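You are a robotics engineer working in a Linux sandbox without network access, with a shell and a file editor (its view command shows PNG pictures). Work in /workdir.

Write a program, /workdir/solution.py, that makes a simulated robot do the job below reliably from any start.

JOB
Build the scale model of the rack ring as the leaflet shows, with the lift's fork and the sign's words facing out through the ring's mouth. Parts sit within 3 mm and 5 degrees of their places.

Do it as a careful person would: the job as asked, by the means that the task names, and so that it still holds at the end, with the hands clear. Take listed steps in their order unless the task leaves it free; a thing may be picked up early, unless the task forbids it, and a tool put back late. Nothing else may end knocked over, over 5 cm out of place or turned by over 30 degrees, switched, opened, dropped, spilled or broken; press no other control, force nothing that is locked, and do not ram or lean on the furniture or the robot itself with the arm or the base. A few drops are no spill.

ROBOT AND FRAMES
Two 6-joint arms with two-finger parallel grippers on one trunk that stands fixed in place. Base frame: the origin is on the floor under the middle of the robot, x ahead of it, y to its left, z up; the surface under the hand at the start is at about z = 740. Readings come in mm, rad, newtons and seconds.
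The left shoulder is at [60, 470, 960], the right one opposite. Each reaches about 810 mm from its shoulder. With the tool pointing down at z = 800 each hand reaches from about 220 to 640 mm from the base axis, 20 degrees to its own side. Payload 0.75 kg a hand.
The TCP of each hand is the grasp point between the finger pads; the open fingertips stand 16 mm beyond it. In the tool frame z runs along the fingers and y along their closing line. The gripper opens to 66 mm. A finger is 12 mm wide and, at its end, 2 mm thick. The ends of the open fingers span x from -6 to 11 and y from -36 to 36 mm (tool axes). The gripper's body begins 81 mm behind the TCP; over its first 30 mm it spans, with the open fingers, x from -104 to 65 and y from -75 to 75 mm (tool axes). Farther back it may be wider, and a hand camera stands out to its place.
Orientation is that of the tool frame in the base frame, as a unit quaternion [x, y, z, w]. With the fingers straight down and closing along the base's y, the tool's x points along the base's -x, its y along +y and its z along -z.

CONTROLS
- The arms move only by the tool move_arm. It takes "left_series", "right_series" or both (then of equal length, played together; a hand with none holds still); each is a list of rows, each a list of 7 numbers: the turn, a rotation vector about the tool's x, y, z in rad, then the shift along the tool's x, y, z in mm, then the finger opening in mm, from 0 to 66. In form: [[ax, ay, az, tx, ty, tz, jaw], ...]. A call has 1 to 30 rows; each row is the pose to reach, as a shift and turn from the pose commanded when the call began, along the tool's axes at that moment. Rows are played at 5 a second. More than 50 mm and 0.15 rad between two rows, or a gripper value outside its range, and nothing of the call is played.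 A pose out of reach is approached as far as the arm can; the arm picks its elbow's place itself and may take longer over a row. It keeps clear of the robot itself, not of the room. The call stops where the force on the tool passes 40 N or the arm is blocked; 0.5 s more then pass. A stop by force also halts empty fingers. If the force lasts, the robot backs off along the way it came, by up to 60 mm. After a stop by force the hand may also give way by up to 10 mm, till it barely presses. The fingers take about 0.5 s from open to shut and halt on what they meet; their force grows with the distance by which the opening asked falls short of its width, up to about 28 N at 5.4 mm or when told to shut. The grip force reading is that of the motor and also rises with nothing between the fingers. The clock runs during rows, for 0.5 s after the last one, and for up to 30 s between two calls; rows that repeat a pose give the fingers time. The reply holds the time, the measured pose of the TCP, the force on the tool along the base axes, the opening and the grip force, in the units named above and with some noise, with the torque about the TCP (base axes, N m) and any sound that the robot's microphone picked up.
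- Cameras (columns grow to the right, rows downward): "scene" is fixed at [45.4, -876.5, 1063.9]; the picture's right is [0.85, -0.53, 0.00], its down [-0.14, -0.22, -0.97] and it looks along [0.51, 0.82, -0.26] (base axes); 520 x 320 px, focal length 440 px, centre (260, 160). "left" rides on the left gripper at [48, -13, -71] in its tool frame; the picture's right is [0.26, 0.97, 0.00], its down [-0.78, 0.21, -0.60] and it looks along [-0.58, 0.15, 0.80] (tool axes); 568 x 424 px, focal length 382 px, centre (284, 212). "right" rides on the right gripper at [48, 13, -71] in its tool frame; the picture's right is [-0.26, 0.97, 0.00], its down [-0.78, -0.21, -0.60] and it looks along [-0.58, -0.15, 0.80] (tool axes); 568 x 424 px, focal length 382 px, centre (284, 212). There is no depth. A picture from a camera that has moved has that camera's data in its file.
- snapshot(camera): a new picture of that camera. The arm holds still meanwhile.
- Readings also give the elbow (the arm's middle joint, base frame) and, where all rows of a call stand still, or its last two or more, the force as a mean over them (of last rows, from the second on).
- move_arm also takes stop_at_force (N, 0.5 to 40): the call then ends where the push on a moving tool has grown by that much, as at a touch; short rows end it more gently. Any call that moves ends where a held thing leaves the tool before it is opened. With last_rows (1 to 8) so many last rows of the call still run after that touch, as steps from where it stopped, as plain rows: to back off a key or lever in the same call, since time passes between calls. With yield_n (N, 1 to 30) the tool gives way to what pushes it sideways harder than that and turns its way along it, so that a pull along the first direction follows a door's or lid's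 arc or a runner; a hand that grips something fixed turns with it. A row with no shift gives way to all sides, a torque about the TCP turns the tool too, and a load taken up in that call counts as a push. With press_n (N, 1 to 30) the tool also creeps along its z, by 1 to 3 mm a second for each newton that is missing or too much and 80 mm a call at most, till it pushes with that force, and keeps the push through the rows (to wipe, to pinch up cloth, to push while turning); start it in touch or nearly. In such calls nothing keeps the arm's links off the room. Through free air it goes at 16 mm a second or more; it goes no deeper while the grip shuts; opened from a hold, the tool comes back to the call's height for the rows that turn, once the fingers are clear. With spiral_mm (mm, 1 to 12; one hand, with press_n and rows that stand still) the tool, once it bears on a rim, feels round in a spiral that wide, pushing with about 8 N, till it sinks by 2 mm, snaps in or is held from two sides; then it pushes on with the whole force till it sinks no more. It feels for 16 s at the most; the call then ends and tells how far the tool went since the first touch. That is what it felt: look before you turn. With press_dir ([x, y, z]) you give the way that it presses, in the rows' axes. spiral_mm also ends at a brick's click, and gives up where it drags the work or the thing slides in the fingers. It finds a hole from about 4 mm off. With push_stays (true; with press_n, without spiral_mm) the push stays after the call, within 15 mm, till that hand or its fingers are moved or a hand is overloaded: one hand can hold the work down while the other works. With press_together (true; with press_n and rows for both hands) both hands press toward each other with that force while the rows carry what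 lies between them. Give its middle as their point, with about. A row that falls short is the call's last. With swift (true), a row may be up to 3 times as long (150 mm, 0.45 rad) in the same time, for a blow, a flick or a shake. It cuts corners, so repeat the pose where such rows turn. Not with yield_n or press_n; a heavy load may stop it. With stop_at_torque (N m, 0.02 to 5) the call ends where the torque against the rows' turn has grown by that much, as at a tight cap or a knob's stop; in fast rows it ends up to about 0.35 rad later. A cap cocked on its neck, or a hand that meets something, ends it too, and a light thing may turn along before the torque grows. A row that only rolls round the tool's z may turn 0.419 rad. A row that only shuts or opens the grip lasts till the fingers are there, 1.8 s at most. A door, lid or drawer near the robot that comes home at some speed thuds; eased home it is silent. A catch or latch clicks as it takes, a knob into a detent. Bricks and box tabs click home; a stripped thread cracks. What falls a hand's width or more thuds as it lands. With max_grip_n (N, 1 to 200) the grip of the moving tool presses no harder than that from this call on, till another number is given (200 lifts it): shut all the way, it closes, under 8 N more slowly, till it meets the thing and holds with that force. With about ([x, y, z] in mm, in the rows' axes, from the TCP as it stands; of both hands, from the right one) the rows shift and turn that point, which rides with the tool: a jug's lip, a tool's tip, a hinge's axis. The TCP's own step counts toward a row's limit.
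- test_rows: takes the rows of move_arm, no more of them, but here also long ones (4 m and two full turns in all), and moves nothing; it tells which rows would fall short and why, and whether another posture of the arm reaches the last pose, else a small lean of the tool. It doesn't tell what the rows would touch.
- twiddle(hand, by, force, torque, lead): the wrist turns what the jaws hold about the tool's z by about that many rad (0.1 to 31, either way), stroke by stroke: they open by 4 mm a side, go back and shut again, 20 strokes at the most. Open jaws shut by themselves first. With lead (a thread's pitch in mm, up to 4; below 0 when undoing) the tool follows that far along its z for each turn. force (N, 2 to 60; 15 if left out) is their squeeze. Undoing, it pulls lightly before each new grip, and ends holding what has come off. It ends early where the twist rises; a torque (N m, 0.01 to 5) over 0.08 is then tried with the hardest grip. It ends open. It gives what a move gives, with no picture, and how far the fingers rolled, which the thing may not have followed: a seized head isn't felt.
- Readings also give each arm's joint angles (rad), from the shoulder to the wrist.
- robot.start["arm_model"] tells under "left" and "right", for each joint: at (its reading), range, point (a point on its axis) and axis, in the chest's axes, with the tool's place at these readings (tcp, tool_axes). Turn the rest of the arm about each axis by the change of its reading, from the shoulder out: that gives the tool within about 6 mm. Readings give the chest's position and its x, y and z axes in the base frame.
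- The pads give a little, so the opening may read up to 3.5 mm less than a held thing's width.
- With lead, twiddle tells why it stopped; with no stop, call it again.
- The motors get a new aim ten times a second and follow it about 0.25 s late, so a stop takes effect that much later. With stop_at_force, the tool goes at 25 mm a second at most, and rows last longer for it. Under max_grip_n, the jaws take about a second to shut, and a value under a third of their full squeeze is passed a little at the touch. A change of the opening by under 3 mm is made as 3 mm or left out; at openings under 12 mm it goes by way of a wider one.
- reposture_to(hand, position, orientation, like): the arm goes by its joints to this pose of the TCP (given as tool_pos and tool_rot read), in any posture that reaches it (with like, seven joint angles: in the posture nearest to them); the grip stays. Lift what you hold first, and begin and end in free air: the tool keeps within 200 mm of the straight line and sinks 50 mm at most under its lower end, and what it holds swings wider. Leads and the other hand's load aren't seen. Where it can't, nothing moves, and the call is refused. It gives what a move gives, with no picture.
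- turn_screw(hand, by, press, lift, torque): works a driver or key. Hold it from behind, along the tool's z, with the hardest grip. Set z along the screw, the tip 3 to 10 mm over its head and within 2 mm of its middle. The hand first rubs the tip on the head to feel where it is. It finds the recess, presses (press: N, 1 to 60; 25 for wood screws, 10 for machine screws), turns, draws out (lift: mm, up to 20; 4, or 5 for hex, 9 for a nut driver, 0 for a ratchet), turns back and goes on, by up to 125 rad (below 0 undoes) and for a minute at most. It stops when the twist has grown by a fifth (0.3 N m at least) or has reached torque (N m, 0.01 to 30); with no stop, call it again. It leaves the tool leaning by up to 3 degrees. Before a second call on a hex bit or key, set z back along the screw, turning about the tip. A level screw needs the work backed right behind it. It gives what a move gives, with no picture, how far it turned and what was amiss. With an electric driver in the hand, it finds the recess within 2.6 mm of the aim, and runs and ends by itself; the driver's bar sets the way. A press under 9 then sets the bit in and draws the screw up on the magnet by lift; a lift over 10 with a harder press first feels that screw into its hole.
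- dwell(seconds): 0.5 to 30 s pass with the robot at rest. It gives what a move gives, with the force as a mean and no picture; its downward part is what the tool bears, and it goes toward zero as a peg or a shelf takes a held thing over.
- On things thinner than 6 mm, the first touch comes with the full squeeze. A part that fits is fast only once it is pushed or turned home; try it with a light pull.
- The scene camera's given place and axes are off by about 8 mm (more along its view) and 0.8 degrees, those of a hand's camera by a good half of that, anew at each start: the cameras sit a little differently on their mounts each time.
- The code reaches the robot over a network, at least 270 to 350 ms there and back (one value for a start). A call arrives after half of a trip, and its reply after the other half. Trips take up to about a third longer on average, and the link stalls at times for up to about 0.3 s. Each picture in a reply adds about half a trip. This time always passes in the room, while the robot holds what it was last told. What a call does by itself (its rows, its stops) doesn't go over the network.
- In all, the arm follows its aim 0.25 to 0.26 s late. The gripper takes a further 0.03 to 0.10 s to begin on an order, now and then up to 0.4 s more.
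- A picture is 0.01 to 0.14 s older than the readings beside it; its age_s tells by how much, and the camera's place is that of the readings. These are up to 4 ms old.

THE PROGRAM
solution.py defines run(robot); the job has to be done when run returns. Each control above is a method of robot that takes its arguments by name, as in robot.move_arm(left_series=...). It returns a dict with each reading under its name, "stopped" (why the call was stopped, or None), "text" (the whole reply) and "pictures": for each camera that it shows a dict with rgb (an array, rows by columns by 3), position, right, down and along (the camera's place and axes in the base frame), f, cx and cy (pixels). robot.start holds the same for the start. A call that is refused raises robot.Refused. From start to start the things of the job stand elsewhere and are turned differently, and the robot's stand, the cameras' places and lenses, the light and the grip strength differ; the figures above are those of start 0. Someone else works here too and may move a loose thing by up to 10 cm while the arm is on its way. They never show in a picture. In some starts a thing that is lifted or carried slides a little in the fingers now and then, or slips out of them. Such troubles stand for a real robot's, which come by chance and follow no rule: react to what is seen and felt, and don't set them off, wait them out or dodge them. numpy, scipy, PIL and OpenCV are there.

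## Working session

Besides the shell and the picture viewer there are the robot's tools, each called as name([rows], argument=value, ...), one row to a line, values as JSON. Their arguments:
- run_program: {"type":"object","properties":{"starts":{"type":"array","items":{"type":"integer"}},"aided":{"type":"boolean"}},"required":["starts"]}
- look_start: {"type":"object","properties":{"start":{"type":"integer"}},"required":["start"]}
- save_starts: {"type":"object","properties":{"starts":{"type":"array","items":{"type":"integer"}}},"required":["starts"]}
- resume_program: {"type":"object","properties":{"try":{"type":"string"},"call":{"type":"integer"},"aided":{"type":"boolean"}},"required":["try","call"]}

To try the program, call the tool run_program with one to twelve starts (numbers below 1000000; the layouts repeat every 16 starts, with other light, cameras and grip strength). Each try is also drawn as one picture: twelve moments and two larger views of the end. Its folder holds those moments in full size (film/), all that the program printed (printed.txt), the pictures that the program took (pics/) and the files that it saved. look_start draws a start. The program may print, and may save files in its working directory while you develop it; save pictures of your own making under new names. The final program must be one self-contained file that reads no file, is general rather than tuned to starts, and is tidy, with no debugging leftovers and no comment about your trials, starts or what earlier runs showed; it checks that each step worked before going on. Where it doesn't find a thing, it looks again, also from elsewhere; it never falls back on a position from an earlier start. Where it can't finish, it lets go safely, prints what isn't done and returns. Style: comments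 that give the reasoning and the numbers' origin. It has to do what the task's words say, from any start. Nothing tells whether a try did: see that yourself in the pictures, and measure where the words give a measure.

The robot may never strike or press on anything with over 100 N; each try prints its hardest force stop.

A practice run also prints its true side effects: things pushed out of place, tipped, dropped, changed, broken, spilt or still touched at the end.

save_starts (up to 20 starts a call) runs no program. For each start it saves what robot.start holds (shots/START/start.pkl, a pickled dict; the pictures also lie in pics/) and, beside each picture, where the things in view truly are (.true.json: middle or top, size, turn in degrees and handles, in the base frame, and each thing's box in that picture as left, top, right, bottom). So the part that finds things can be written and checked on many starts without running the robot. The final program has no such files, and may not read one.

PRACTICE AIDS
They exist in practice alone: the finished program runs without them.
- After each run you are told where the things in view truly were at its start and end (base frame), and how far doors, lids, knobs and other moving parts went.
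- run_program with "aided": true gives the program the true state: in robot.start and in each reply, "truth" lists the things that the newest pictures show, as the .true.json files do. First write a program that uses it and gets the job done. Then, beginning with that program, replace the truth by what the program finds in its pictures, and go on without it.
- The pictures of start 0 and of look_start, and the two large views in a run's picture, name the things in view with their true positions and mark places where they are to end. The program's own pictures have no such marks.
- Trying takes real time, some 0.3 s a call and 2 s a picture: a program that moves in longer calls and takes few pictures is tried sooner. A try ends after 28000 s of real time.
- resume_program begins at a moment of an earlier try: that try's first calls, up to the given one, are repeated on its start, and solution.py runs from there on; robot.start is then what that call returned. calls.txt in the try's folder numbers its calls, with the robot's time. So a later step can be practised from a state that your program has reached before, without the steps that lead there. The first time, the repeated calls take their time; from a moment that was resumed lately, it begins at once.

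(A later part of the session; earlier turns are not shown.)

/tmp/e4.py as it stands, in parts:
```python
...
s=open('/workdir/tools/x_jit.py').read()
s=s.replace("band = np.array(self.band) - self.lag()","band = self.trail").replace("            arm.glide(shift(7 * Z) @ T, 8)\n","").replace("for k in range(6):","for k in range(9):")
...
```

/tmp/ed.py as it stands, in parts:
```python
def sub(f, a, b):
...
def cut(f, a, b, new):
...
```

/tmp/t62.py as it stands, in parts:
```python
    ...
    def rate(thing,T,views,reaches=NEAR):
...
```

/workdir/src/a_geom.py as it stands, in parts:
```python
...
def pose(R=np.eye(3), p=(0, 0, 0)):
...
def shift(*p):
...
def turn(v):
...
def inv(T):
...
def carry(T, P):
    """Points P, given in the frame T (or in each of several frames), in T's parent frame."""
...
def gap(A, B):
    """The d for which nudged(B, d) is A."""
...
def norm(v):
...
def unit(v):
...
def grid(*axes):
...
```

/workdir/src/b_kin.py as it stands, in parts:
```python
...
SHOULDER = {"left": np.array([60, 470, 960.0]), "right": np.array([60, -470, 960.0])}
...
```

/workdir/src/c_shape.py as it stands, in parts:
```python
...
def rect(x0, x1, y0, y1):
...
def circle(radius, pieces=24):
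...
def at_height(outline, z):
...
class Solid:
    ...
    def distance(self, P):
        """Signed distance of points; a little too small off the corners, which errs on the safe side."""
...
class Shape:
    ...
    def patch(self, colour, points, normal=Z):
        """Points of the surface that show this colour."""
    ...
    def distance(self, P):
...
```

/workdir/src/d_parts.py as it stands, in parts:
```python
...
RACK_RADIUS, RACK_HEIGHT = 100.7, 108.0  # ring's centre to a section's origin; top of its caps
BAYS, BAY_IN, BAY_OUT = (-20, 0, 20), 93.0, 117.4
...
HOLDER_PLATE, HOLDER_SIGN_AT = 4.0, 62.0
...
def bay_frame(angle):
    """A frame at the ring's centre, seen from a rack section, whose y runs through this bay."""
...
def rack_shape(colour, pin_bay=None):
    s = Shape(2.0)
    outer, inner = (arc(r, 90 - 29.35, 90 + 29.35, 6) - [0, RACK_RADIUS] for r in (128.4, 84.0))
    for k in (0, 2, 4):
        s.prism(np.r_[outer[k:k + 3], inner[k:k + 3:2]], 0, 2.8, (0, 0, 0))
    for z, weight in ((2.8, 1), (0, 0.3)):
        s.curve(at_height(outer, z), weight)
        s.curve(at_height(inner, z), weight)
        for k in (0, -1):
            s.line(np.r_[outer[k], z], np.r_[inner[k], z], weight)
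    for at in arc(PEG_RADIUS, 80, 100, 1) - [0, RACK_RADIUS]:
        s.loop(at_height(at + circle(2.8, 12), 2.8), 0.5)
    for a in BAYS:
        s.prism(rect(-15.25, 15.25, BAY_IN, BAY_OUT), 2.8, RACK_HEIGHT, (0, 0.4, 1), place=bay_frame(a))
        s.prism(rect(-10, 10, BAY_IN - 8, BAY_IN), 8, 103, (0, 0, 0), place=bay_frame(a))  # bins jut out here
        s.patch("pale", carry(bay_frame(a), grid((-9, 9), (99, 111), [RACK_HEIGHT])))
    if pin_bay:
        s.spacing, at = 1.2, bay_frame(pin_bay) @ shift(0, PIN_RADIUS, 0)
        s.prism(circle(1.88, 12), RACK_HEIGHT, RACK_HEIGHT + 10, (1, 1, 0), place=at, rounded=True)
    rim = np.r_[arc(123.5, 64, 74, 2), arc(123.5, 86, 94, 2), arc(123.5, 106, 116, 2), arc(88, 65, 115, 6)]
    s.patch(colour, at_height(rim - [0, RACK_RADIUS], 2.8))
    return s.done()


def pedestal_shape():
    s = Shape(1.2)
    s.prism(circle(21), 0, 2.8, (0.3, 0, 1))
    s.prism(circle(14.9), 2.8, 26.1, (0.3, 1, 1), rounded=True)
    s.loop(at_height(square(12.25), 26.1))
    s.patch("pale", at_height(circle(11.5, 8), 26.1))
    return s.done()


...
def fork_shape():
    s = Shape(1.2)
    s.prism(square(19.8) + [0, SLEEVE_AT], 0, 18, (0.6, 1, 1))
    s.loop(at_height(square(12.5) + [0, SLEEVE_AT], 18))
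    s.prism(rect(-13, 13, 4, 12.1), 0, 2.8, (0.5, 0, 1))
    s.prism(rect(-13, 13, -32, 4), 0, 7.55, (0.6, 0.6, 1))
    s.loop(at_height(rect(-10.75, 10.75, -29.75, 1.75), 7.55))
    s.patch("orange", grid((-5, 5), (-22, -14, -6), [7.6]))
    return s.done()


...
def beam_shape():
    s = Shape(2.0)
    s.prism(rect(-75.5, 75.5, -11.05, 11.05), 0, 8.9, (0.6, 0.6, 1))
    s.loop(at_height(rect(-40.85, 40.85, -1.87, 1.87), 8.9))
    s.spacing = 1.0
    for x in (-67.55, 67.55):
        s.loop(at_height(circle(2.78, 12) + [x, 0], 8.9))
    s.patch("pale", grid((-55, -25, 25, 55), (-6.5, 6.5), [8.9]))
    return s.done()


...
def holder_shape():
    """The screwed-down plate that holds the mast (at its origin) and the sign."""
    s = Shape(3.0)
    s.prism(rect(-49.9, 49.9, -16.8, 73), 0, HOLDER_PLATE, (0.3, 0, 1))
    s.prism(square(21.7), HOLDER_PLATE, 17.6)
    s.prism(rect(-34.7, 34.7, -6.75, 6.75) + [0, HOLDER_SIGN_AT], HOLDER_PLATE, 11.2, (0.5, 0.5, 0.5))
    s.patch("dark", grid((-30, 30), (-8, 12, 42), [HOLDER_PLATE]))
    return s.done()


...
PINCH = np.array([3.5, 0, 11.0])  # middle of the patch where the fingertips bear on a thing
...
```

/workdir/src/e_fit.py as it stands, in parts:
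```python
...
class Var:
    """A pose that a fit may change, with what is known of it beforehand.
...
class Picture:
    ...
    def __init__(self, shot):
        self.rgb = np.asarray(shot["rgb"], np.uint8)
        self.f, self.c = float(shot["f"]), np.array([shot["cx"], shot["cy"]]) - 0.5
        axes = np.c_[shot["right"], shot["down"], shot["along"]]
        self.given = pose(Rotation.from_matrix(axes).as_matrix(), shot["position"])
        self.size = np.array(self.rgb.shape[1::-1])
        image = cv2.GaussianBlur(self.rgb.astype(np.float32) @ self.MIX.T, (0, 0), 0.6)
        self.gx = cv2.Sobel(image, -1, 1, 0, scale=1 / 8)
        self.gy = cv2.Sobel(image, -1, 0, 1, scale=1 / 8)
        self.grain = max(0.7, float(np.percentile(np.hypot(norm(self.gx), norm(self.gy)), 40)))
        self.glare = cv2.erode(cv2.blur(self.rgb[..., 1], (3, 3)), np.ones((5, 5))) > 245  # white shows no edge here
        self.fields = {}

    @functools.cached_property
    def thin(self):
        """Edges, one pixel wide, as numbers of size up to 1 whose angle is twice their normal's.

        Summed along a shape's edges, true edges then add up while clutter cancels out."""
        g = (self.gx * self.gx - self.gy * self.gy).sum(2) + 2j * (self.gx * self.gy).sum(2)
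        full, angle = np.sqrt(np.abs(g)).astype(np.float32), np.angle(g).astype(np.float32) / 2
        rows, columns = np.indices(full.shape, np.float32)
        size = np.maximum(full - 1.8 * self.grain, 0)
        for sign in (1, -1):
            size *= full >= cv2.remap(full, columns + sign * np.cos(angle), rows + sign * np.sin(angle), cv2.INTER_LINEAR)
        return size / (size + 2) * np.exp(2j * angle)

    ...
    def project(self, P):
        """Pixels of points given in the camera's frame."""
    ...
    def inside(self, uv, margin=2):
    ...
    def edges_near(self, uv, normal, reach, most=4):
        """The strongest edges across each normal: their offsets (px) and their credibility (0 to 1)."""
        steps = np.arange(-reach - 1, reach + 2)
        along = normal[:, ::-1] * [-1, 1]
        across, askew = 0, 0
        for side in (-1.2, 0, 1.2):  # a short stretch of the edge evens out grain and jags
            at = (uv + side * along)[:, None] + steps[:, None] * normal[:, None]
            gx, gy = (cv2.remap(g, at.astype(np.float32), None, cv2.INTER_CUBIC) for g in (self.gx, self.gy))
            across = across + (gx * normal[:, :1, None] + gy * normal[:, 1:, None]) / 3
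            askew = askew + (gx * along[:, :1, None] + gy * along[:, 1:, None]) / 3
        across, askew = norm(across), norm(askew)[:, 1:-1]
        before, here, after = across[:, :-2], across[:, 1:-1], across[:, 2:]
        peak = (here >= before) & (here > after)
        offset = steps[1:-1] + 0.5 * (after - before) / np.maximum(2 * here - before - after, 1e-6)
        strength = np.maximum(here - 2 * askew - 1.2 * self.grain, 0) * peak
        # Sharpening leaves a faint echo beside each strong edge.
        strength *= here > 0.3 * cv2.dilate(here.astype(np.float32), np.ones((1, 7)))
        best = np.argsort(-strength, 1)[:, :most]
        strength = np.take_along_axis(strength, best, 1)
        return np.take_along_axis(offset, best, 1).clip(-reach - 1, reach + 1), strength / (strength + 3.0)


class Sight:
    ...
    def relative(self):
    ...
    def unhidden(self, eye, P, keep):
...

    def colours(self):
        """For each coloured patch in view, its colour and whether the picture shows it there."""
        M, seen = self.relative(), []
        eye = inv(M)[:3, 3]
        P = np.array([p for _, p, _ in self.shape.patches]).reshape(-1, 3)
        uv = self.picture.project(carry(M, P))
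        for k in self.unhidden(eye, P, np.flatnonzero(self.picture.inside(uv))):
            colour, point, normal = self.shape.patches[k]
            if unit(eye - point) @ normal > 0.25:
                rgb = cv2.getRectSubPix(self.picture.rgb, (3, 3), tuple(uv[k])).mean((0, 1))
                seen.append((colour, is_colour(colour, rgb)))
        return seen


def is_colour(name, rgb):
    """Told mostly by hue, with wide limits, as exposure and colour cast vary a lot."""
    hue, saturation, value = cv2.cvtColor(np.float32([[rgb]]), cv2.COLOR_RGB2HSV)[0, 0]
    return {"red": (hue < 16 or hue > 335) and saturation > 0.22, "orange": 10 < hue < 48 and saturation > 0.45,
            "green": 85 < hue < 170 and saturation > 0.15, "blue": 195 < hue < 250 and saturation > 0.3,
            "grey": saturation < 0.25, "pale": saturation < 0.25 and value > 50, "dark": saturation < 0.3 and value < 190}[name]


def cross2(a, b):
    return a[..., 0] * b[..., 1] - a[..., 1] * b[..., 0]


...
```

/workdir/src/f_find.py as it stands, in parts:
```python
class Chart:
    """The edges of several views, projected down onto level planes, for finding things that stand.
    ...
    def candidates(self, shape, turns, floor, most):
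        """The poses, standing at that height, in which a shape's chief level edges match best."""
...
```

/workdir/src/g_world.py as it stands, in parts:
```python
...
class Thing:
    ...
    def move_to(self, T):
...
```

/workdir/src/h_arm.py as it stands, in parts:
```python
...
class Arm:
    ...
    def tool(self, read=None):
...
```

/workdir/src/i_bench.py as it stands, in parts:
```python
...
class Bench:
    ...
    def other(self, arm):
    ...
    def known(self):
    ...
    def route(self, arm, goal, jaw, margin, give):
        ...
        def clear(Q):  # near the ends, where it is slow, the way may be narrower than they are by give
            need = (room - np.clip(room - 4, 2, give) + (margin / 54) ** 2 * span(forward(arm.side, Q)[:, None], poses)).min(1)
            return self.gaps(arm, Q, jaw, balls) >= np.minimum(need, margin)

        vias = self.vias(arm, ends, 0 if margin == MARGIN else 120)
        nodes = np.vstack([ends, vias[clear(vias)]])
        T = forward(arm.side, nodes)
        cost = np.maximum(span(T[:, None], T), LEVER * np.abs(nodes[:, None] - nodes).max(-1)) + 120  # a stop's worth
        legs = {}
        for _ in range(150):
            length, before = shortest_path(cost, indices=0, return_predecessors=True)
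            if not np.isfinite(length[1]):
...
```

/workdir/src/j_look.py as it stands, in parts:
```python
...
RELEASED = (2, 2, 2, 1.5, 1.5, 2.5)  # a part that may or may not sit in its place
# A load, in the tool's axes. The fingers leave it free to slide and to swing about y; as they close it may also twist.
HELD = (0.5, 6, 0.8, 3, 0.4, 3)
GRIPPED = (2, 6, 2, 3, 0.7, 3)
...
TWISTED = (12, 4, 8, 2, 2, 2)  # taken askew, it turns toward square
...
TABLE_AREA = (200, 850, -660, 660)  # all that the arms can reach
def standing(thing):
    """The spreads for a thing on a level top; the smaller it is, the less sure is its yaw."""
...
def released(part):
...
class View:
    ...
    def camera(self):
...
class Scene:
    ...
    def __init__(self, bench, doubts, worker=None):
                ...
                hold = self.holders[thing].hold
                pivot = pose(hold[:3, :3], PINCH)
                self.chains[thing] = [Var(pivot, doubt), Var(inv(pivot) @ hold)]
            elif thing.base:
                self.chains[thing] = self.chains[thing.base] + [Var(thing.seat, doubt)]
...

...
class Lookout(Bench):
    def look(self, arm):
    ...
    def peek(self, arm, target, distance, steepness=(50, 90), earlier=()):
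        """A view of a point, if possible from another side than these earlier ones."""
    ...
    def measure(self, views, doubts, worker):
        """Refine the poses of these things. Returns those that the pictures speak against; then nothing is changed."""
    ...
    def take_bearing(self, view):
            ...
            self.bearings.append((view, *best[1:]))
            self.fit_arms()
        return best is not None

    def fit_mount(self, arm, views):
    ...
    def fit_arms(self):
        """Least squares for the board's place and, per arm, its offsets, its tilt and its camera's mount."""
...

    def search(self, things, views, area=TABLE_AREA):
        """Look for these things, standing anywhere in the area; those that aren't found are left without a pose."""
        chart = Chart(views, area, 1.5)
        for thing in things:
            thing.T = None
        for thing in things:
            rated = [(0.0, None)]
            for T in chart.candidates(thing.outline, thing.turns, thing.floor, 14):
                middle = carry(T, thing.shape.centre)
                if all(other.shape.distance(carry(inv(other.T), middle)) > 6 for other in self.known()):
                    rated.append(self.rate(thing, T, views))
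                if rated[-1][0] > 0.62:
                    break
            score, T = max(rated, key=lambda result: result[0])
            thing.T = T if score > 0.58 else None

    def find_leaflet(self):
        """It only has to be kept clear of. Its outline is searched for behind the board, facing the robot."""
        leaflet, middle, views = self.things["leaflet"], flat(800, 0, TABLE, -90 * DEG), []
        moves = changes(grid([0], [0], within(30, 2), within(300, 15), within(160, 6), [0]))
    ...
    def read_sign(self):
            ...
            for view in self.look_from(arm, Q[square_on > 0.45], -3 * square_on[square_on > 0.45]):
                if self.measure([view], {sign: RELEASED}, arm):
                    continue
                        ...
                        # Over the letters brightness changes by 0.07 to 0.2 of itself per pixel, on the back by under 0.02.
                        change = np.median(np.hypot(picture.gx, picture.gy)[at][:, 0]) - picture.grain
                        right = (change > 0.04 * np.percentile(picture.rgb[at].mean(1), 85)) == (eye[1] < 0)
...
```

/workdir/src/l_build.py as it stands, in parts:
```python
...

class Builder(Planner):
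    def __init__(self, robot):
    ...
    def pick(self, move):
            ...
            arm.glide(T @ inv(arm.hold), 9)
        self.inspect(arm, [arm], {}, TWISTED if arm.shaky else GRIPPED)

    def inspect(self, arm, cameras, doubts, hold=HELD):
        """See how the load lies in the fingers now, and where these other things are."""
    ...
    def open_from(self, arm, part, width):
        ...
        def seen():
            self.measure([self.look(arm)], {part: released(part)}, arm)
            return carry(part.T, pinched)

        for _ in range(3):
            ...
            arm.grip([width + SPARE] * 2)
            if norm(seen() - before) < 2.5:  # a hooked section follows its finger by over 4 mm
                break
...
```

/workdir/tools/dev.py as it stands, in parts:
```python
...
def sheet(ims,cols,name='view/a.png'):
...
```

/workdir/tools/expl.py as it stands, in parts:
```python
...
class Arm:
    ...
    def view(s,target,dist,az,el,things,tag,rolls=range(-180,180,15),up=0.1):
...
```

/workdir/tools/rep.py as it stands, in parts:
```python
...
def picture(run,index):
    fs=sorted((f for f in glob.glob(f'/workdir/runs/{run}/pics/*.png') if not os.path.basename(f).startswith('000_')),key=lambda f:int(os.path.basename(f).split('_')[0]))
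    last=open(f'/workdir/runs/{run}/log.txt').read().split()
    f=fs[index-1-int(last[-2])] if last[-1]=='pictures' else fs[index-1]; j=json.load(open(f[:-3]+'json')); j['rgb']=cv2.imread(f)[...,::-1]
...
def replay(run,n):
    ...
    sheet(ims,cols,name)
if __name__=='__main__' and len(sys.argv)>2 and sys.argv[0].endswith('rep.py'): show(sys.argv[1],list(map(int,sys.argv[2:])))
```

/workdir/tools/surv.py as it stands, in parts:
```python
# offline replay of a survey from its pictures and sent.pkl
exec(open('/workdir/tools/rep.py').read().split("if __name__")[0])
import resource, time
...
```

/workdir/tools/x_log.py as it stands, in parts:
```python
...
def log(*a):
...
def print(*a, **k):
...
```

```bash
cd /workdir; cat /tmp/ed.py; cat > /tmp/e70.py <<'EOF'
exec(open('/tmp/ed.py').read())
# memory
sub('e_fit','''        self.gx = cv2.Sobel(image, -1, 1, 0, scale=1 / 8)
        self.gy = cv2.Sobel(image, -1, 0, 1, scale=1 / 8)
        self.grain = max(0.7, float(np.percentile(np.hypot(norm(self.gx), norm(self.gy)), 40)))
''','''        self.packed = [np.int16(cv2.Sobel(image, -1, *order, scale=100 / 8)) for order in ((1, 0), (0, 1))]  # in hundredths
        self.grain = max(0.7, float(np.percentile(np.hypot(*map(norm, self.gradients())), 40)))
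''')
sub('e_fit','''    @functools.cached_property
    def thin(self):''','''    def gradients(self, at=None):
        """Along the columns and along the rows; of all pixels, or at these places."""
        return [(g if at is None else cv2.remap(g, np.float32(at), None, cv2.INTER_CUBIC)) / np.float32(100) for g in self.packed]

    @functools.cached_property
    def thin(self):''')
sub('e_fit','''        g = (self.gx * self.gx - self.gy * self.gy).sum(2) + 2j * (self.gx * self.gy).sum(2)
''','''        gx, gy = self.gradients()
        g = (gx * gx - gy * gy).sum(2) + 2j * (gx * gy).sum(2)
''')
sub('e_fit','''            at = (uv + side * along)[:, None] + steps[:, None] * normal[:, None]
            gx, gy = (cv2.remap(g, at.astype(np.float32), None, cv2.INTER_CUBIC) for g in (self.gx, self.gy))
''','''            gx, gy = self.gradients((uv + side * along)[:, None] + steps[:, None] * normal[:, None])
''')
sub('j_look','np.hypot(picture.gx, picture.gy)[at]','np.hypot(*picture.gradients())[at]')
sub('j_look','''            self.fit_arms()
        return best is not None''','''            self.fit_arms()
        view.picture.fields.clear()
        return best is not None''')
# colours
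cut('e_fit','def is_colour','def cross2','''def is_colour(name, rgb):
    """Told mostly by hue, as glare washes colours out; a colour cast gives grey a saturation of up to 0.12."""
    hue, saturation, _ = cv2.cvtColor(np.float32([[rgb]]), cv2.COLOR_RGB2HSV)[0, 0]
    if saturation < 0.16:
        return name == "grey"
    return {"red": hue < 18 or hue > 335, "green": 85 < hue < 170, "blue": 195 < hue < 250, "grey": False}[name]


''')
for l in ('''        s.patch("pale", carry(bay_frame(a), grid((-9, 9), (99, 111), [RACK_HEIGHT])))\n''','''    s.patch("pale", at_height(circle(11.5, 8), 26.1))\n''','''    s.patch("orange", grid((-5, 5), (-22, -14, -6), [7.6]))\n''','''    s.patch("pale", grid((-55, -25, 25, 55), (-6.5, 6.5), [8.9]))\n''','''    s.patch("dark", grid((-30, 30), (-8, 12, 42), [HOLDER_PLATE]))\n'''): sub('d_parts',l,'')
# pivot
sub('j_look','''                pivot = pose(hold[:3, :3], PINCH)
                self.chains[thing] = [Var(pivot, doubt), Var(inv(pivot) @ hold)]
''','''                self.chains[thing] = [Var(pose(hold[:3, :3], PINCH), doubt), Var(shift(-carry(inv(hold), PINCH)))]
''')
sub('i_bench','for _ in range(150):','for _ in range(600):')
EOF
python /tmp/e70.py; grep -n "gx\|gy" src/*.py tools/*.py | cut -c1-140; cat src/c_shape.py | sed -n 30,134p
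```

```text
def sub(f, a, b):
    f='/workdir/src/'+f.replace('.py','')+'.py' if '/' not in f else f
    s=open(f).read(); assert s.count(a)==1, (f, a, s.count(a)); open(f,'w').write(s.replace(a,b))
def cut(f, a, b, new):
    f='/workdir/src/'+f.replace('.py','')+'.py' if '/' not in f else f
    s=open(f).read(); assert s.count(a)==1, (f, a, s.count(a)); i=s.index(a); j=s.index(b,i) if b else len(s); open(f,'w').write(s[:i]+new+s[j:])
src/e_fit.py:72:        gx, gy = self.gradients()
src/e_fit.py:73:        g = (gx * gx - gy * gy).sum(2) + 2j * (gx * gy).sum(2)
src/e_fit.py:104:            gx, gy = self.gradients((uv + side * along)[:, None] + steps[:, None] * normal[:, None])
src/e_fit.py:105:            across = across + (gx * normal[:, :1, None] + gy * normal[:, 1:, None]) / 3
src/e_fit.py:106:            askew = askew + (gx * along[:, :1, None] + gy * along[:, 1:, None]) / 3
        self.corners = np.asarray(corners, float)
        box = np.c_[np.r_[np.eye(3), -np.eye(3)], np.r_[-self.corners.max(0), self.corners.min(0)]]
        self.planes = np.unique(np.r_[ConvexHull(self.corners).equations, box].round(5), axis=0)
        self.centre = (self.corners.min(0) + self.corners.max(0)) / 2
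        self.radius = norm(self.corners - self.centre).max()

    def distance(self, P):
        """Signed distance of points; a little too small off the corners, which errs on the safe side."""
        return (P @ self.planes[:, :3].T + self.planes[:, 3]).max(-1)

    def hides(self, eye, P, grow):
        """Which of the points lie behind this body (grown by so many mm), seen from the eye."""
        rays = P - eye
        u = np.clip(rays @ (self.centre - eye) / (rays * rays).sum(1), 0, 1)
        near = np.flatnonzero(norm(eye + u[:, None] * rays - self.centre) < self.radius + 2 * max(grow, 0))
        hidden = np.zeros(len(P), bool)
        if len(near):
            outside = self.planes[:, :3] @ eye + self.planes[:, 3] - grow
            rate = rays[near] @ self.planes[:, :3].T
            rate[np.abs(rate) < 1e-9] = 1e-9
            meet = -outside / rate
            enter = np.where(rate < 0, meet, 0).max(1)
            leave = np.where(rate > 0, meet, 1).min(1)
            hidden[near] = np.maximum(enter, 0) < np.minimum(leave, 1)
        return hidden


class Shape:
    """A rigid thing as the cameras see it. Edge points lie `spacing` mm apart, up to `plump` mm within its solids."""

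    def __init__(self, spacing, plump=0.12):
        self.spacing, self.plump = spacing, plump
        self.solids, self.rows, self.patches = [], [], []
        self.lines = 0

    def count(self, length):
        return max(1, int(round(length / self.spacing)))

    def line(self, a, b, weight=1.0, faces=None):
        """An edge from a to b. With faces (two normals) it shows only where it is the outline."""
        a, b = np.asarray(a, float), np.asarray(b, float)
        n = self.count(norm(b - a))
        faces = np.zeros(6) if faces is None else np.ravel(faces)
        for u in (np.arange(n) + 0.5) / n:
            self.rows.append(np.r_[a + u * (b - a), (b - a) / n, faces, weight, self.lines])
        self.lines += 1

    def curve(self, points, weight=1.0):
        """A row of short lines that count as one edge."""
        first = self.lines
            self.lines = first
            self.line(a, b, weight)

    def loop(self, points, weight=1.0):
        closed = np.r_[points, points[:1]]
        if len(points) > 8:
            self.curve(closed, weight)
        else:
            for a, b in zip(closed, closed[1:]):
                self.line(a, b, weight)

    def body(self, low, high, edges=(1, 1, 1), solid=True, rounded=False):
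        """A body between two rings of points; edges weighs its low ring, its sides and its high ring."""
        if solid:
            self.solids.append(Solid(np.r_[low, high]))
        if edges[0]:
            self.loop(low, edges[0])
        if edges[2]:
            self.loop(high, edges[2])
        if edges[1]:
            normals = unit(np.cross(np.roll(low, -1, 0) - low, high - low))
            for k in range(len(low)):
                self.line(low[k], high[k], edges[1], (normals[k - 1], normals[k]) if rounded else None)

    def prism(self, outline, z0, z1, edges=(1, 1, 1), top=None, place=np.eye(4), **options):
        low, high = at_height(outline, z0), at_height(outline if top is None else top, z1)
        self.body(carry(place, low), carry(place, high), edges, **options)

    def patch(self, colour, points, normal=Z):
        """Points of the surface that show this colour."""
        self.patches += [(colour, np.asarray(p, float), np.asarray(normal, float)) for p in points]

    def done(self):
        rows = np.array(self.rows)
        self.P, self.step, self.faces = rows[:, :3], rows[:, 3:6], rows[:, 6:12].reshape(-1, 2, 3)
        self.weight, self.edge = rows[:, 12], rows[:, 13].astype(int)
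        self.corners = np.vstack([s.corners for s in self.solids])
        self.centre = (self.corners.min(0) + self.corners.max(0)) / 2
        self.radius = norm(self.corners - self.centre).max()
        return self

    def distance(self, P):
        return np.min([s.distance(P) for s in self.solids], 0)

    def hides(self, eye, P, grow):
        hidden = np.zeros(len(P), bool)
        rays = P - eye
        u = np.clip(rays @ (self.centre - eye) / (rays * rays).sum(1), 0, 1)
        near = np.flatnonzero(norm(eye + u[:, None] * rays - self.centre) < self.radius + 2 * max(grow, 0))
        if len(near):
            hidden[near] = np.any([s.hides(eye, P[near], grow) for s in self.solids], 0)
        return hidden
```

```bash
cd /workdir; cat > /tmp/e71.py <<'EOF'
exec(open('/tmp/ed.py').read())
cut('c_shape','    def patch(self','    def done','''    def patch(self, colour, points):
        """Points of a level face that show this colour."""
        self.patches += [(colour, point) for point in points]

''')
cut('e_fit','    def colours(self)','def is_colour','''    def colours(self):
        """For each coloured patch in view, its colour and whether the picture shows it there."""
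        M, P = self.relative(), np.reshape([point for _, point in self.shape.patches], (-1, 3))
        eye, uv = inv(M)[:3, 3], self.picture.project(carry(M, P))
        seen = self.unhidden(eye, P, np.flatnonzero(self.picture.inside(uv) & (unit(eye - P)[:, 2] > 0.25)))
        names, hues = [self.shape.patches[k][0] for k in seen], [cv2.getRectSubPix(self.picture.rgb, (3, 3), uv[k]) for k in seen]
        return [(name, is_colour(name, rgb.mean((0, 1)))) for name, rgb in zip(names, hues)]


''')
cut('j_look','    def search(self','    def find_leaflet','''    def search(self, things, views, area=TABLE_AREA):
        """Look for these things, standing anywhere in the area. True fits rate 0.63 to 0.85, chance ones up to 0.6."""
        chart = Chart(views, area, 1.5)
        for thing in sorted(things, key=lambda thing: -thing.shape.radius):  # a small shape may fit a detail of a large one
            rated = [(0.0, None)]
            for T in chart.candidates(thing.outline, thing.turns, thing.floor, 14):
                middle = carry(T, thing.shape.centre)
                if all(other.shape.distance(carry(inv(other.T), middle)) > 6 for other in self.known()):
                    rated.append(self.rate(thing, T, views))
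                if rated[-1][0] > 0.74:
                    break
            score, T = max(rated, key=lambda result: result[0])
            if 0.45 < score < 0.63:  # worth a closer look
                arm = min(self.arms, key=lambda arm: (bool(arm.load), norm(SHOULDER[arm.side] - T[:3, 3])))
                views += self.peek(arm, carry(T, thing.shape.centre), (200, 320), (45, 80))
                score, T = self.rate(thing, T, views)
            thing.T = T if score > 0.58 else None

''')
sub('j_look','if self.measure([view], {sign: RELEASED}, arm):','if self.measure([view], {sign: RELEASED if sign.base else np.minimum(RELEASED, standing(sign))}, arm):')
sub('j_look','''# A load, in the tool's''','''DRAGGED = (2, 2, 5, 4, 4, 2)  # a part that a finger may have caught
# A load, in the tool's''')
sub('l_build','''            self.measure([self.look(arm)], {part: released(part)}, arm)
            return carry(part.T, pinched)
''','''            return np.nan if self.measure([self.look(arm)], {part: DRAGGED}, arm) else carry(part.T, pinched)
''')
sub('l_build','''            if norm(seen() - before) < 2.5:  # a hooked section follows its finger by over 4 mm''','''            if np.linalg.norm(seen() - before) < 3.5:  # a hooked section follows its finger by over 4 mm''')
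sub('l_build','''        self.inspect(arm, [arm], {}, TWISTED if arm.shaky else GRIPPED)''','''        if part.name == "sign":
            arm.hold, arm.shaky = squared(arm.hold), False
        self.inspect(arm, [arm], {}, TWISTED if arm.shaky else GRIPPED)''')
sub('l_build','''class Builder(Planner):''','''def squared(hold):
    """A thin part's hold once it hangs free, when it lies flat between the fingertips."""
    hold = shift(PINCH) @ turn(np.cross(hold[:3, 1] * np.sign(hold[1, 1]), Y)) @ shift(-PINCH) @ hold
    return hold @ shift(0, carry(inv(hold), PINCH)[1], 0)


class Builder(Planner):''')
EOF
python /tmp/e71.py; grep -h -A4 "grip \[\([0-9.]*\) \1 \1\]" runs/042_start3[4-9]/log.txt | grep -c . ; cat > /tmp/t67.py <<'EOF'
# replay the two looks of each open_from with the DRAGGED doubts
exec(open('/workdir/tools/rep.py').read().split("if __name__")[0])
import re,time
for run in sys.argv[1:]:
    L=[l for l in open(f'/workdir/runs/{run}/log.txt') if re.search(r'\] +(grip|m\d+|PICK|INSERT|SET)',l)]
    for i,l in enumerate(L[:-3]):
        if re.search(r'grip \[([0-9.]+) +\1 +\1 *\]',l) and 'grip' in L[i+2]:
            n=[int(re.search(r'\] m(\d+)',L[i+k]).group(1)) for k in (1,3)]
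            b,views,doubts,w=replay(run,n[0]); p=list(doubts)[0]; pin=carry(inv(p.T)@w.tool(),PINCH); t0=time.time(); T0=p.T
            a0=b.measure(views,{p:DRAGGED},w); T1=p.T; s1=carry(p.T,pin)
            b,views,doubts,w=replay(run,n[1]); p.move_to(T1); a1=b.measure(views,{p:DRAGGED},w)
            print(run[4:],n,'seated' if p.base else 'loose',bool(a0),bool(a1),gap(T1,T0)*_U,carry(p.T,pin)-s1,'%.1f'%norm(carry(p.T,pin)-s1),'old AMISS' if 'AMISS' in L[i+1]+L[i+3] else '',flush=True)
EOF
export OMP_NUM_THREADS=1 OPENBLAS_NUM_THREADS=1; (python /tmp/t67.py 042_start37 042_start39 042_start34 042_start35 > /tmp/o1 2>&1 & python /tmp/t67.py 042_start36 042_start38 042_start46 039_start28 041_start24 >/tmp/o2 2>&1; wait); cat /tmp/o1 /tmp/o2
```

```text
345
start37 [45, 46] seated False False [ 0.5   0.16  0.24 -0.75  2.24 -0.06] [-0.09 -0.01  0.01] 0.1 
start37 [55, 56] seated False False [ 0.05  0.29 -0.4   0.27  0.07 -1.83] [ 0.09  0.22 -0.23] 0.3 
start37 [60, 61] loose False False [-0.06  0.01 12.23 -5.71  0.59  0.34] [-0.66 -0.47 -0.04] 0.8 old AMISS
start37 [70, 71] seated False False [-0.   -0.36 -0.14 -0.14  0.23  0.34] [-0.07  0.38 -0.5 ] 0.6 
start37 [75, 76] loose False False [ 0.01 -0.02 -0.04  1.46  2.27  0.48] [4.98 7.22 1.72] 8.9 old AMISS
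start37 [80, 81] loose False False [ 0.1  -0.09  0.02 -1.51  1.05  0.11] [-0.16  0.02 -0.11] 0.2 
start37 [84, 85] loose False False [ 0.02 -0.06  0.7   1.61  1.78  0.27] [5.87 5.4  2.09] 8.2 old AMISS
start37 [92, 93] seated False False [-0.04  0.28 -0.19 -0.62  1.35 -0.33] [ 0.11  0.07 -0.06] 0.1 
start37 [104, 105] seated False False [-0.29 -0.16  1.38 -3.28 -4.74 -1.35] [-0.3   0.11 -0.3 ] 0.4 
start39 [46, 47] loose False False [-0.04 -0.11  0.1  -0.53  1.05  0.21] [-0.17  0.04 -0.09] 0.2 
start39 [55, 56] seated False False [-1.51  1.31 -0.32 -2.45 -3.22  0.17] [ 0.04  0.21 -0.08] 0.2 
start39 [62, 63] loose False False [0.03 0.   0.02 0.24 0.25 0.32] [ 0.13  0.08 -0.01] 0.2 
start39 [66, 67] loose False False [ 0.34  0.53  4.71 -2.19  0.86  0.2 ] [ 0.33  0.25 -0.05] 0.4 old AMISS
start39 [68, 69] loose False False [ 0.99  0.17  0.57 -0.77 -0.7  -0.36] [-5.18  2.22  0.18] 5.6 old AMISS
start39 [76, 77] loose False False [-0.02 -0.02  0.2  -0.85 -0.07  0.47] [-0.4  -0.02 -0.27] 0.5 
start39 [80, 81] loose False False [-0.74  0.51  0.33 -2.15  0.21  0.3 ] [-0.01  0.07 -0.16] 0.2 
start39 [88, 89] seated False False [ 0.33  0.49 -0.69 -1.95  1.58  0.03] [ 0.82 -1.68  0.27] 1.9 
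start39 [95, 96] loose False False [-0.15  0.02  0.4  -0.89 -0.13  0.33] [-0.1   0.2   0.16] 0.3 
start39 [104, 105] seated False False [ 0.91  0.14  0.18 -0.35  1.92  0.45] [ 0.01  0.02 -0.12] 0.1 
start39 [109, 110] loose False False [ 0.01  0.05 -0.7   3.06  1.26  0.08] [-0.17 -0.05 -0.14] 0.2 
start39 [117, 118] seated False False [ 0.29  0.78  0.04 -1.75  0.66  0.62] [-0.13  0.13 -0.31] 0.4 
start39 [127, 128] seated False False [-1.01  1.41  0.36 -2.3  -1.39  0.35] [-0.   -0.24 -0.16] 0.3 
start34 [21, 22] loose False False [ 0.01  0.13 -0.25 -0.43  0.53  0.16] [ 0.02 -0.14 -0.01] 0.1 
start34 [51, 52] loose False False [-0.04  0.03  0.09  0.19  0.79  0.64] [-0.16  0.17 -0.23] 0.3 
start34 [60, 61] seated False False [-0.27  0.47  0.06 -2.93 -2.4  -0.15] [ 0.06  0.02 -0.23] 0.2 
start34 [65, 66] loose False False [ 0.05  0.01 -0.52  0.93 -0.77  0.05] [ 0.18 -0.05 -0.23] 0.3 
start34 [73, 74] seated False False [ 0.25  0.05 -0.18 -1.35  1.34 -0.3 ] [ 0.09 -0.08 -0.04] 0.1 
start34 [80, 81] loose False False [ 0.09 -0.    0.27 -0.37  0.43  0.42] [ 0.02  0.06 -0.04] 0.1 
start34 [90, 91] seated False False [-0.11  0.25  0.2  -1.86  2.2  -0.61] [-0.25  0.04 -0.18] 0.3 
start34 [95, 96] loose False False [ 0.1   0.05 -0.34 -3.66  1.56  0.17] [-0.   -0.23 -0.17] 0.3 
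start34 [103, 104] seated False False [ 0.1   0.2   0.15 -0.96  0.33  0.26] [ 0.13  0.38 -0.01] 0.4 
start34 [108, 109] loose False False [ 0.13 -0.1   1.2  -0.54 -2.6   0.15] [-1.63 -5.52  0.29] 5.8 
start34 [110, 111] loose False False [ 0.01 -0.09 -4.83  0.95  3.61 -0.13] [-2.86 -6.75 -0.03] 7.3 
start34 [112, 113] loose False False [ 0.12 -0.06 -0.87  2.28  6.1  -0.02] [-2.53 -7.56  1.11] 8.1 
start34 [120, 121] seated False False [ 0.01 -0.56 -0.14  0.74  0.11  0.84] [-0.05 -0.27 -0.21] 0.3 
start35 [43, 44] loose False False [-0.    0.02 -1.78 -2.46  1.3   0.03] [-7.62  3.57  0.74] 8.4 old AMISS
start35 [51, 52] seated False False [ 1.41  0.65 -0.   -0.46  0.83 -0.83] [-0.41  0.7  -0.17] 0.8 
start35 [61, 62] seated False False [ 0.71 -0.54 -0.17  2.91  0.15 -1.57] [ 0.14 -0.1  -0.18] 0.2 
start35 [71, 72] seated False False [-0.5   0.69  0.1  -1.38 -0.24  0.23] [ 0.01  0.11 -0.21] 0.2 
start35 [76, 77] loose False True [-0.12  0.04  0.38  1.44 -1.63  0.14] [0. 0. 0.] 0.0 old AMISS
start35 [84, 85] seated False False [ 0.34  0.09  0.1  -0.85  1.43  0.44] [-0.11  0.05 -0.2 ] 0.2 
start35 [89, 90] loose False False [-0.17 -0.05  2.63 -2.27 -2.59 -0.08] [-7.23 -4.22  0.94] 8.4 old AMISS
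start35 [97, 98] seated False False [-2.13 -0.24 -0.28  0.02 -2.31 -0.2 ] [ 0.06 -0.24 -0.58] 0.6 
start36 [35, 36] loose False False [-0.01 -0.03 -1.55 -1.84  1.32  0.35] [-0.    0.09 -0.25] 0.3 
start36 [43, 44] seated False False [-0.28  0.18 -0.01 -0.73 -0.7   0.08] [-0.21 -0.04 -0.1 ] 0.2 
start36 [48, 49] loose False False [ 0.03 -0.08  1.31  0.32 -3.05 -0.02] [ 0.38 -9.15  1.4 ] 9.3 old AMISS
start36 [56, 57] seated False False [ 1.28  1.02  0.08  0.16  1.37 -1.57] [-0.12 -0.42 -0.14] 0.5 
start36 [66, 67] seated False False [ 1.14  1.59 -0.09 -0.27 -0.52 -1.47] [-0.07  0.29 -0.3 ] 0.4 
start36 [77, 78] seated False False [ 0.05  0.46  0.54 -1.86  0.08  0.34] [-0.32  0.07  0.03] 0.3 
start36 [87, 88] seated False False [-0.28  0.14 -0.04 -0.95 -1.23  0.35] [-0.53 -0.92 -0.25] 1.1 
start38 [38, 39] loose False False [-0.03 -0.12  0.01  0.5   0.88  0.4 ] [-0.08  0.08 -0.1 ] 0.2 
start38 [47, 48] seated False False [-0.42  0.76 -0.07 -1.64 -1.73  0.27] [-0.14 -0.08 -0.04] 0.2 
start38 [52, 53] loose False False [-0.15 -0.    1.96  1.68 -3.43  0.07] [-0.6   0.34 -0.  ] 0.7 
start38 [60, 61] seated False False [ 1.28  1.15 -0.09 -1.67  2.18 -0.54] [-0.15  0.05 -0.11] 0.2 
start38 [70, 71] seated False False [ 0.37  0.96 -0.05 -1.21  2.24  0.05] [-0.01 -0.04 -0.01] 0.0 
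start38 [75, 76] loose False False [ 0.58 -0.51 -0.31  0.37 -0.39 -0.28] [-3.52 -8.71  2.61] 9.8 old AMISS
start38 [83, 84] seated False False [ 0.77 -0.11 -0.36 -0.49  2.13 -0.16] [-0.26  0.43 -0.05] 0.5 
start38 [93, 94] seated False False [-0.48 -0.02 -0.01 -0.16 -0.76  0.28] [-0.15 -0.1  -0.27] 0.3 
start46 [42, 43] loose False False [-0.09 -0.04  0.11 -0.15  1.21  0.59] [-0.1   0.19 -0.14] 0.3 
start46 [51, 52] seated False False [ 0.28  0.54 -0.17 -2.71 -1.62 -0.61] [-0.08  0.2  -0.07] 0.2 
start46 [58, 59] loose False False [ 0.01  0.13 -0.   -0.48  0.69  0.48] [ 0.15 -0.09 -0.13] 0.2 
start46 [62, 63] loose False False [ 0.02  0.18 -1.72 -3.18  2.   -0.17] [-1.83  2.59 -0.09] 3.2 
start46 [64, 65] loose False False [-0.04  0.13  1.29  1.64  0.86 -0.21] [-5.3   1.67  0.04] 5.6 
start46 [66, 67] loose False False [-0.04  0.17  4.41  2.7  -1.18  0.18] [-6.27  2.19 -0.18] 6.6 
start46 [74, 75] seated False False [-0.37  0.29  0.25 -1.01 -1.08 -0.02] [-0.28 -0.11 -0.31] 0.4 
start46 [79, 80] loose False False [-0.15 -0.09  2.19 -1.19 -2.02  0.25] [-0.04 -2.32 -0.03] 2.3 
start46 [81, 82] loose False False [ 0.03 -0.08  3.42  4.   -1.43  0.27] [-0.9  -1.83 -0.13] 2.0 
start46 [83, 84] loose False False [ 0.19  0.52  2.64  6.77 -1.93 -0.08] [-1.37  3.15  0.26] 3.4 
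start46 [91, 92] seated False False [ 1.26 -0.11  1.05 -1.74  1.47 -2.11] [ 1.26  0.08 -0.51] 1.4 
start46 [96, 97] loose False False [ 0.11 -0.24 -0.83  0.28  3.57 -0.13] [-0.71 -0.5   0.32] 0.9 
start46 [101, 102] loose False False [-0.01 -0.13  0.18  0.17  0.51  0.22] [-0.08  0.14 -0.21] 0.3 
start46 [105, 106] loose False False [ 0.02 -0.16 -1.14  3.12  0.92  0.15] [-0.59  0.26 -0.11] 0.7 
start46 [113, 114] seated False False [-0.48  0.58 -0.08 -1.82 -1.06  0.36] [ 0.01 -0.01 -0.22] 0.2 
start46 [123, 124] seated False False [-0.28 -0.17 -0.16 -0.54 -1.39  0.06] [-0.19  0.05 -0.17] 0.3 
start28 [1, 2] seated False False [-0.49  0.64  0.42  0.02  0.72 -0.77] [-0.07 -0.05 -0.16] 0.2 
start24 [3, 4] loose False False [-0.05 -0.1   6.18  3.55 -3.31  0.43] [-0.06 -0.02 -0.06] 0.1 
start24 [8, 9] loose False False [-0.05 -0.04  1.2  -2.65 -1.64 -0.15] [-0.29 -0.26  0.12] 0.4 
start24 [13, 14] loose False False [-0.14  0.04  0.16  0.88  0.09  0.1 ] [ 0.07  0.19 -0.04] 0.2 
start24 [22, 23] seated False False [ 0.48  0.39  0.14 -1.98  2.64 -0.57] [-0.36  0.52 -0.52] 0.8 
start24 [27, 28] loose False False [-0.01 -0.06 -0.76 -0.91  2.6   0.1 ] [-0.32  0.02 -0.18] 0.4 
start24 [35, 36] seated False False [ 0.88  1.17  0.01 -1.87  0.98 -0.24] [-0.01  0.01 -0.04] 0.0 
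start24 [45, 46] seated False False [ 0.45  0.37  0.25 -0.53  0.74  0.66] [-0.59  0.16 -0.55] 0.8 
```

```bash
cd /workdir; cat > /tmp/t68.py <<'EOF'
exec(open('/workdir/tools/rep.py').read().split("if __name__")[0])
import re
out=[]
for run in [os.path.basename(r) for r in sorted(glob.glob('/workdir/runs/042_*')+glob.glob('/workdir/runs/033_*')+glob.glob('/workdir/runs/041_*')+glob.glob('/workdir/runs/028_*'))]:
    if not os.path.exists(f'/workdir/runs/{run}/log.txt'): continue
    L=open(f'/workdir/runs/{run}/log.txt').read().split('\n')
    for i,l in enumerate(L):
        if 'PICK' in l and 'rack' in l:
            ms=[]
            for l2 in L[i+1:i+60]:
                m=re.search(r'\] m(\d+)',l2)
                if m: ms.append(int(m.group(1)))
                if 'PRINT' in l2: break
                if ' grip ' in l2:
                    out.append((run,ms[-1],float(re.search(r'width (\S+)',l2).group(1)),int(re.search(r'lean (\d+)',l).group(1)))); break
pickle.dump(out,open('/tmp/picks.pkl','wb')); print(len(out),sorted(o[2] for o in out))
ims=[]
for sel in ([o for o in out if o[2]<26 and o[0]>'042'][:4],[o for o in out if o[2]>26 and o[0]>'042'][:4]):
  for run,n,w,lean in sel:
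    b,views,doubts,a=replay(run,n); b.measure(views,doubts,a); p=list(doubts)[0]; v=views[0]
    im=cv2.resize(v.picture.rgb,None,fx=2,fy=2,interpolation=cv2.INTER_CUBIC); M=inv(v.camera())@p.T
    tcp=carry(inv(p.T)@a.tool()@shift(24*Z),PINCH); bay=min(BAYS,key=lambda x:norm(carry(bay_frame(x),[0,102,95])-tcp))
    P=carry(bay_frame(bay),at_height(rect(-10,10,BAY_IN-8,BAY_IN),103)); uv=(v.picture.project(carry(M,P))+.5)*2-.5
    cv2.polylines(im,[np.int32(uv*16)],True,(255,255,0),1,cv2.LINE_AA,4); im=cv2.getRectSubPix(im,(330,400),tuple(uv.mean(0))); cv2.putText(im,f'{w} {lean}',(5,20),0,0.7,(255,0,0),2); ims.append(im)
sheet(ims,4)
EOF
export OMP_NUM_THREADS=1 OPENBLAS_NUM_THREADS=1; python /tmp/t68.py
```

```text
146 [20.4, 20.4, 20.4, 20.5, 20.6, 20.6, 20.8, 20.8, 20.9, 21.0, 21.0, 21.1, 21.1, 21.1, 21.2, 21.3, 21.3, 21.3, 21.4, 21.4, 21.5, 21.6, 21.6, 21.6, 21.6, 21.6, 21.6, 21.7, 21.8, 21.8, 21.8, 21.8, 21.8, 21.8, 21.8, 21.8, 21.9, 21.9, 22.0, 22.0, 22.0, 22.1, 22.1, 22.1, 22.3, 22.4, 22.4, 22.5, 22.5, 22.5, 22.5, 23.1, 23.1, 23.1, 23.2, 23.2, 23.2, 23.2, 23.2, 23.3, 23.7, 26.2, 27.7, 28.8, 28.8, 28.8, 28.9, 29.0, 29.0, 29.0, 29.0, 29.0, 29.1, 29.1, 29.1, 29.1, 29.1, 29.1, 29.1, 29.1, 29.1, 29.1, 29.1, 29.1, 29.1, 29.2, 29.2, 29.2, 29.2, 29.2, 29.2, 29.2, 29.2, 29.2, 29.3, 29.3, 29.3, 29.3, 29.4, 29.4, 29.4, 29.4, 29.4, 29.4, 29.4, 29.4, 29.4, 29.5, 29.5, 29.5, 29.5, 29.5, 29.6, 29.6, 29.6, 29.6, 29.6, 29.6, 29.7, 29.7, 29.7, 29.7, 29.7, 29.7, 29.7, 29.7, 29.8, 29.8, 29.8, 29.8, 29.8, 29.8, 29.8, 29.8, 29.8, 29.8, 29.8, 29.8, 29.9, 29.9, 30.0, 30.0, 30.0, 30.0, 30.1, 30.1]
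```

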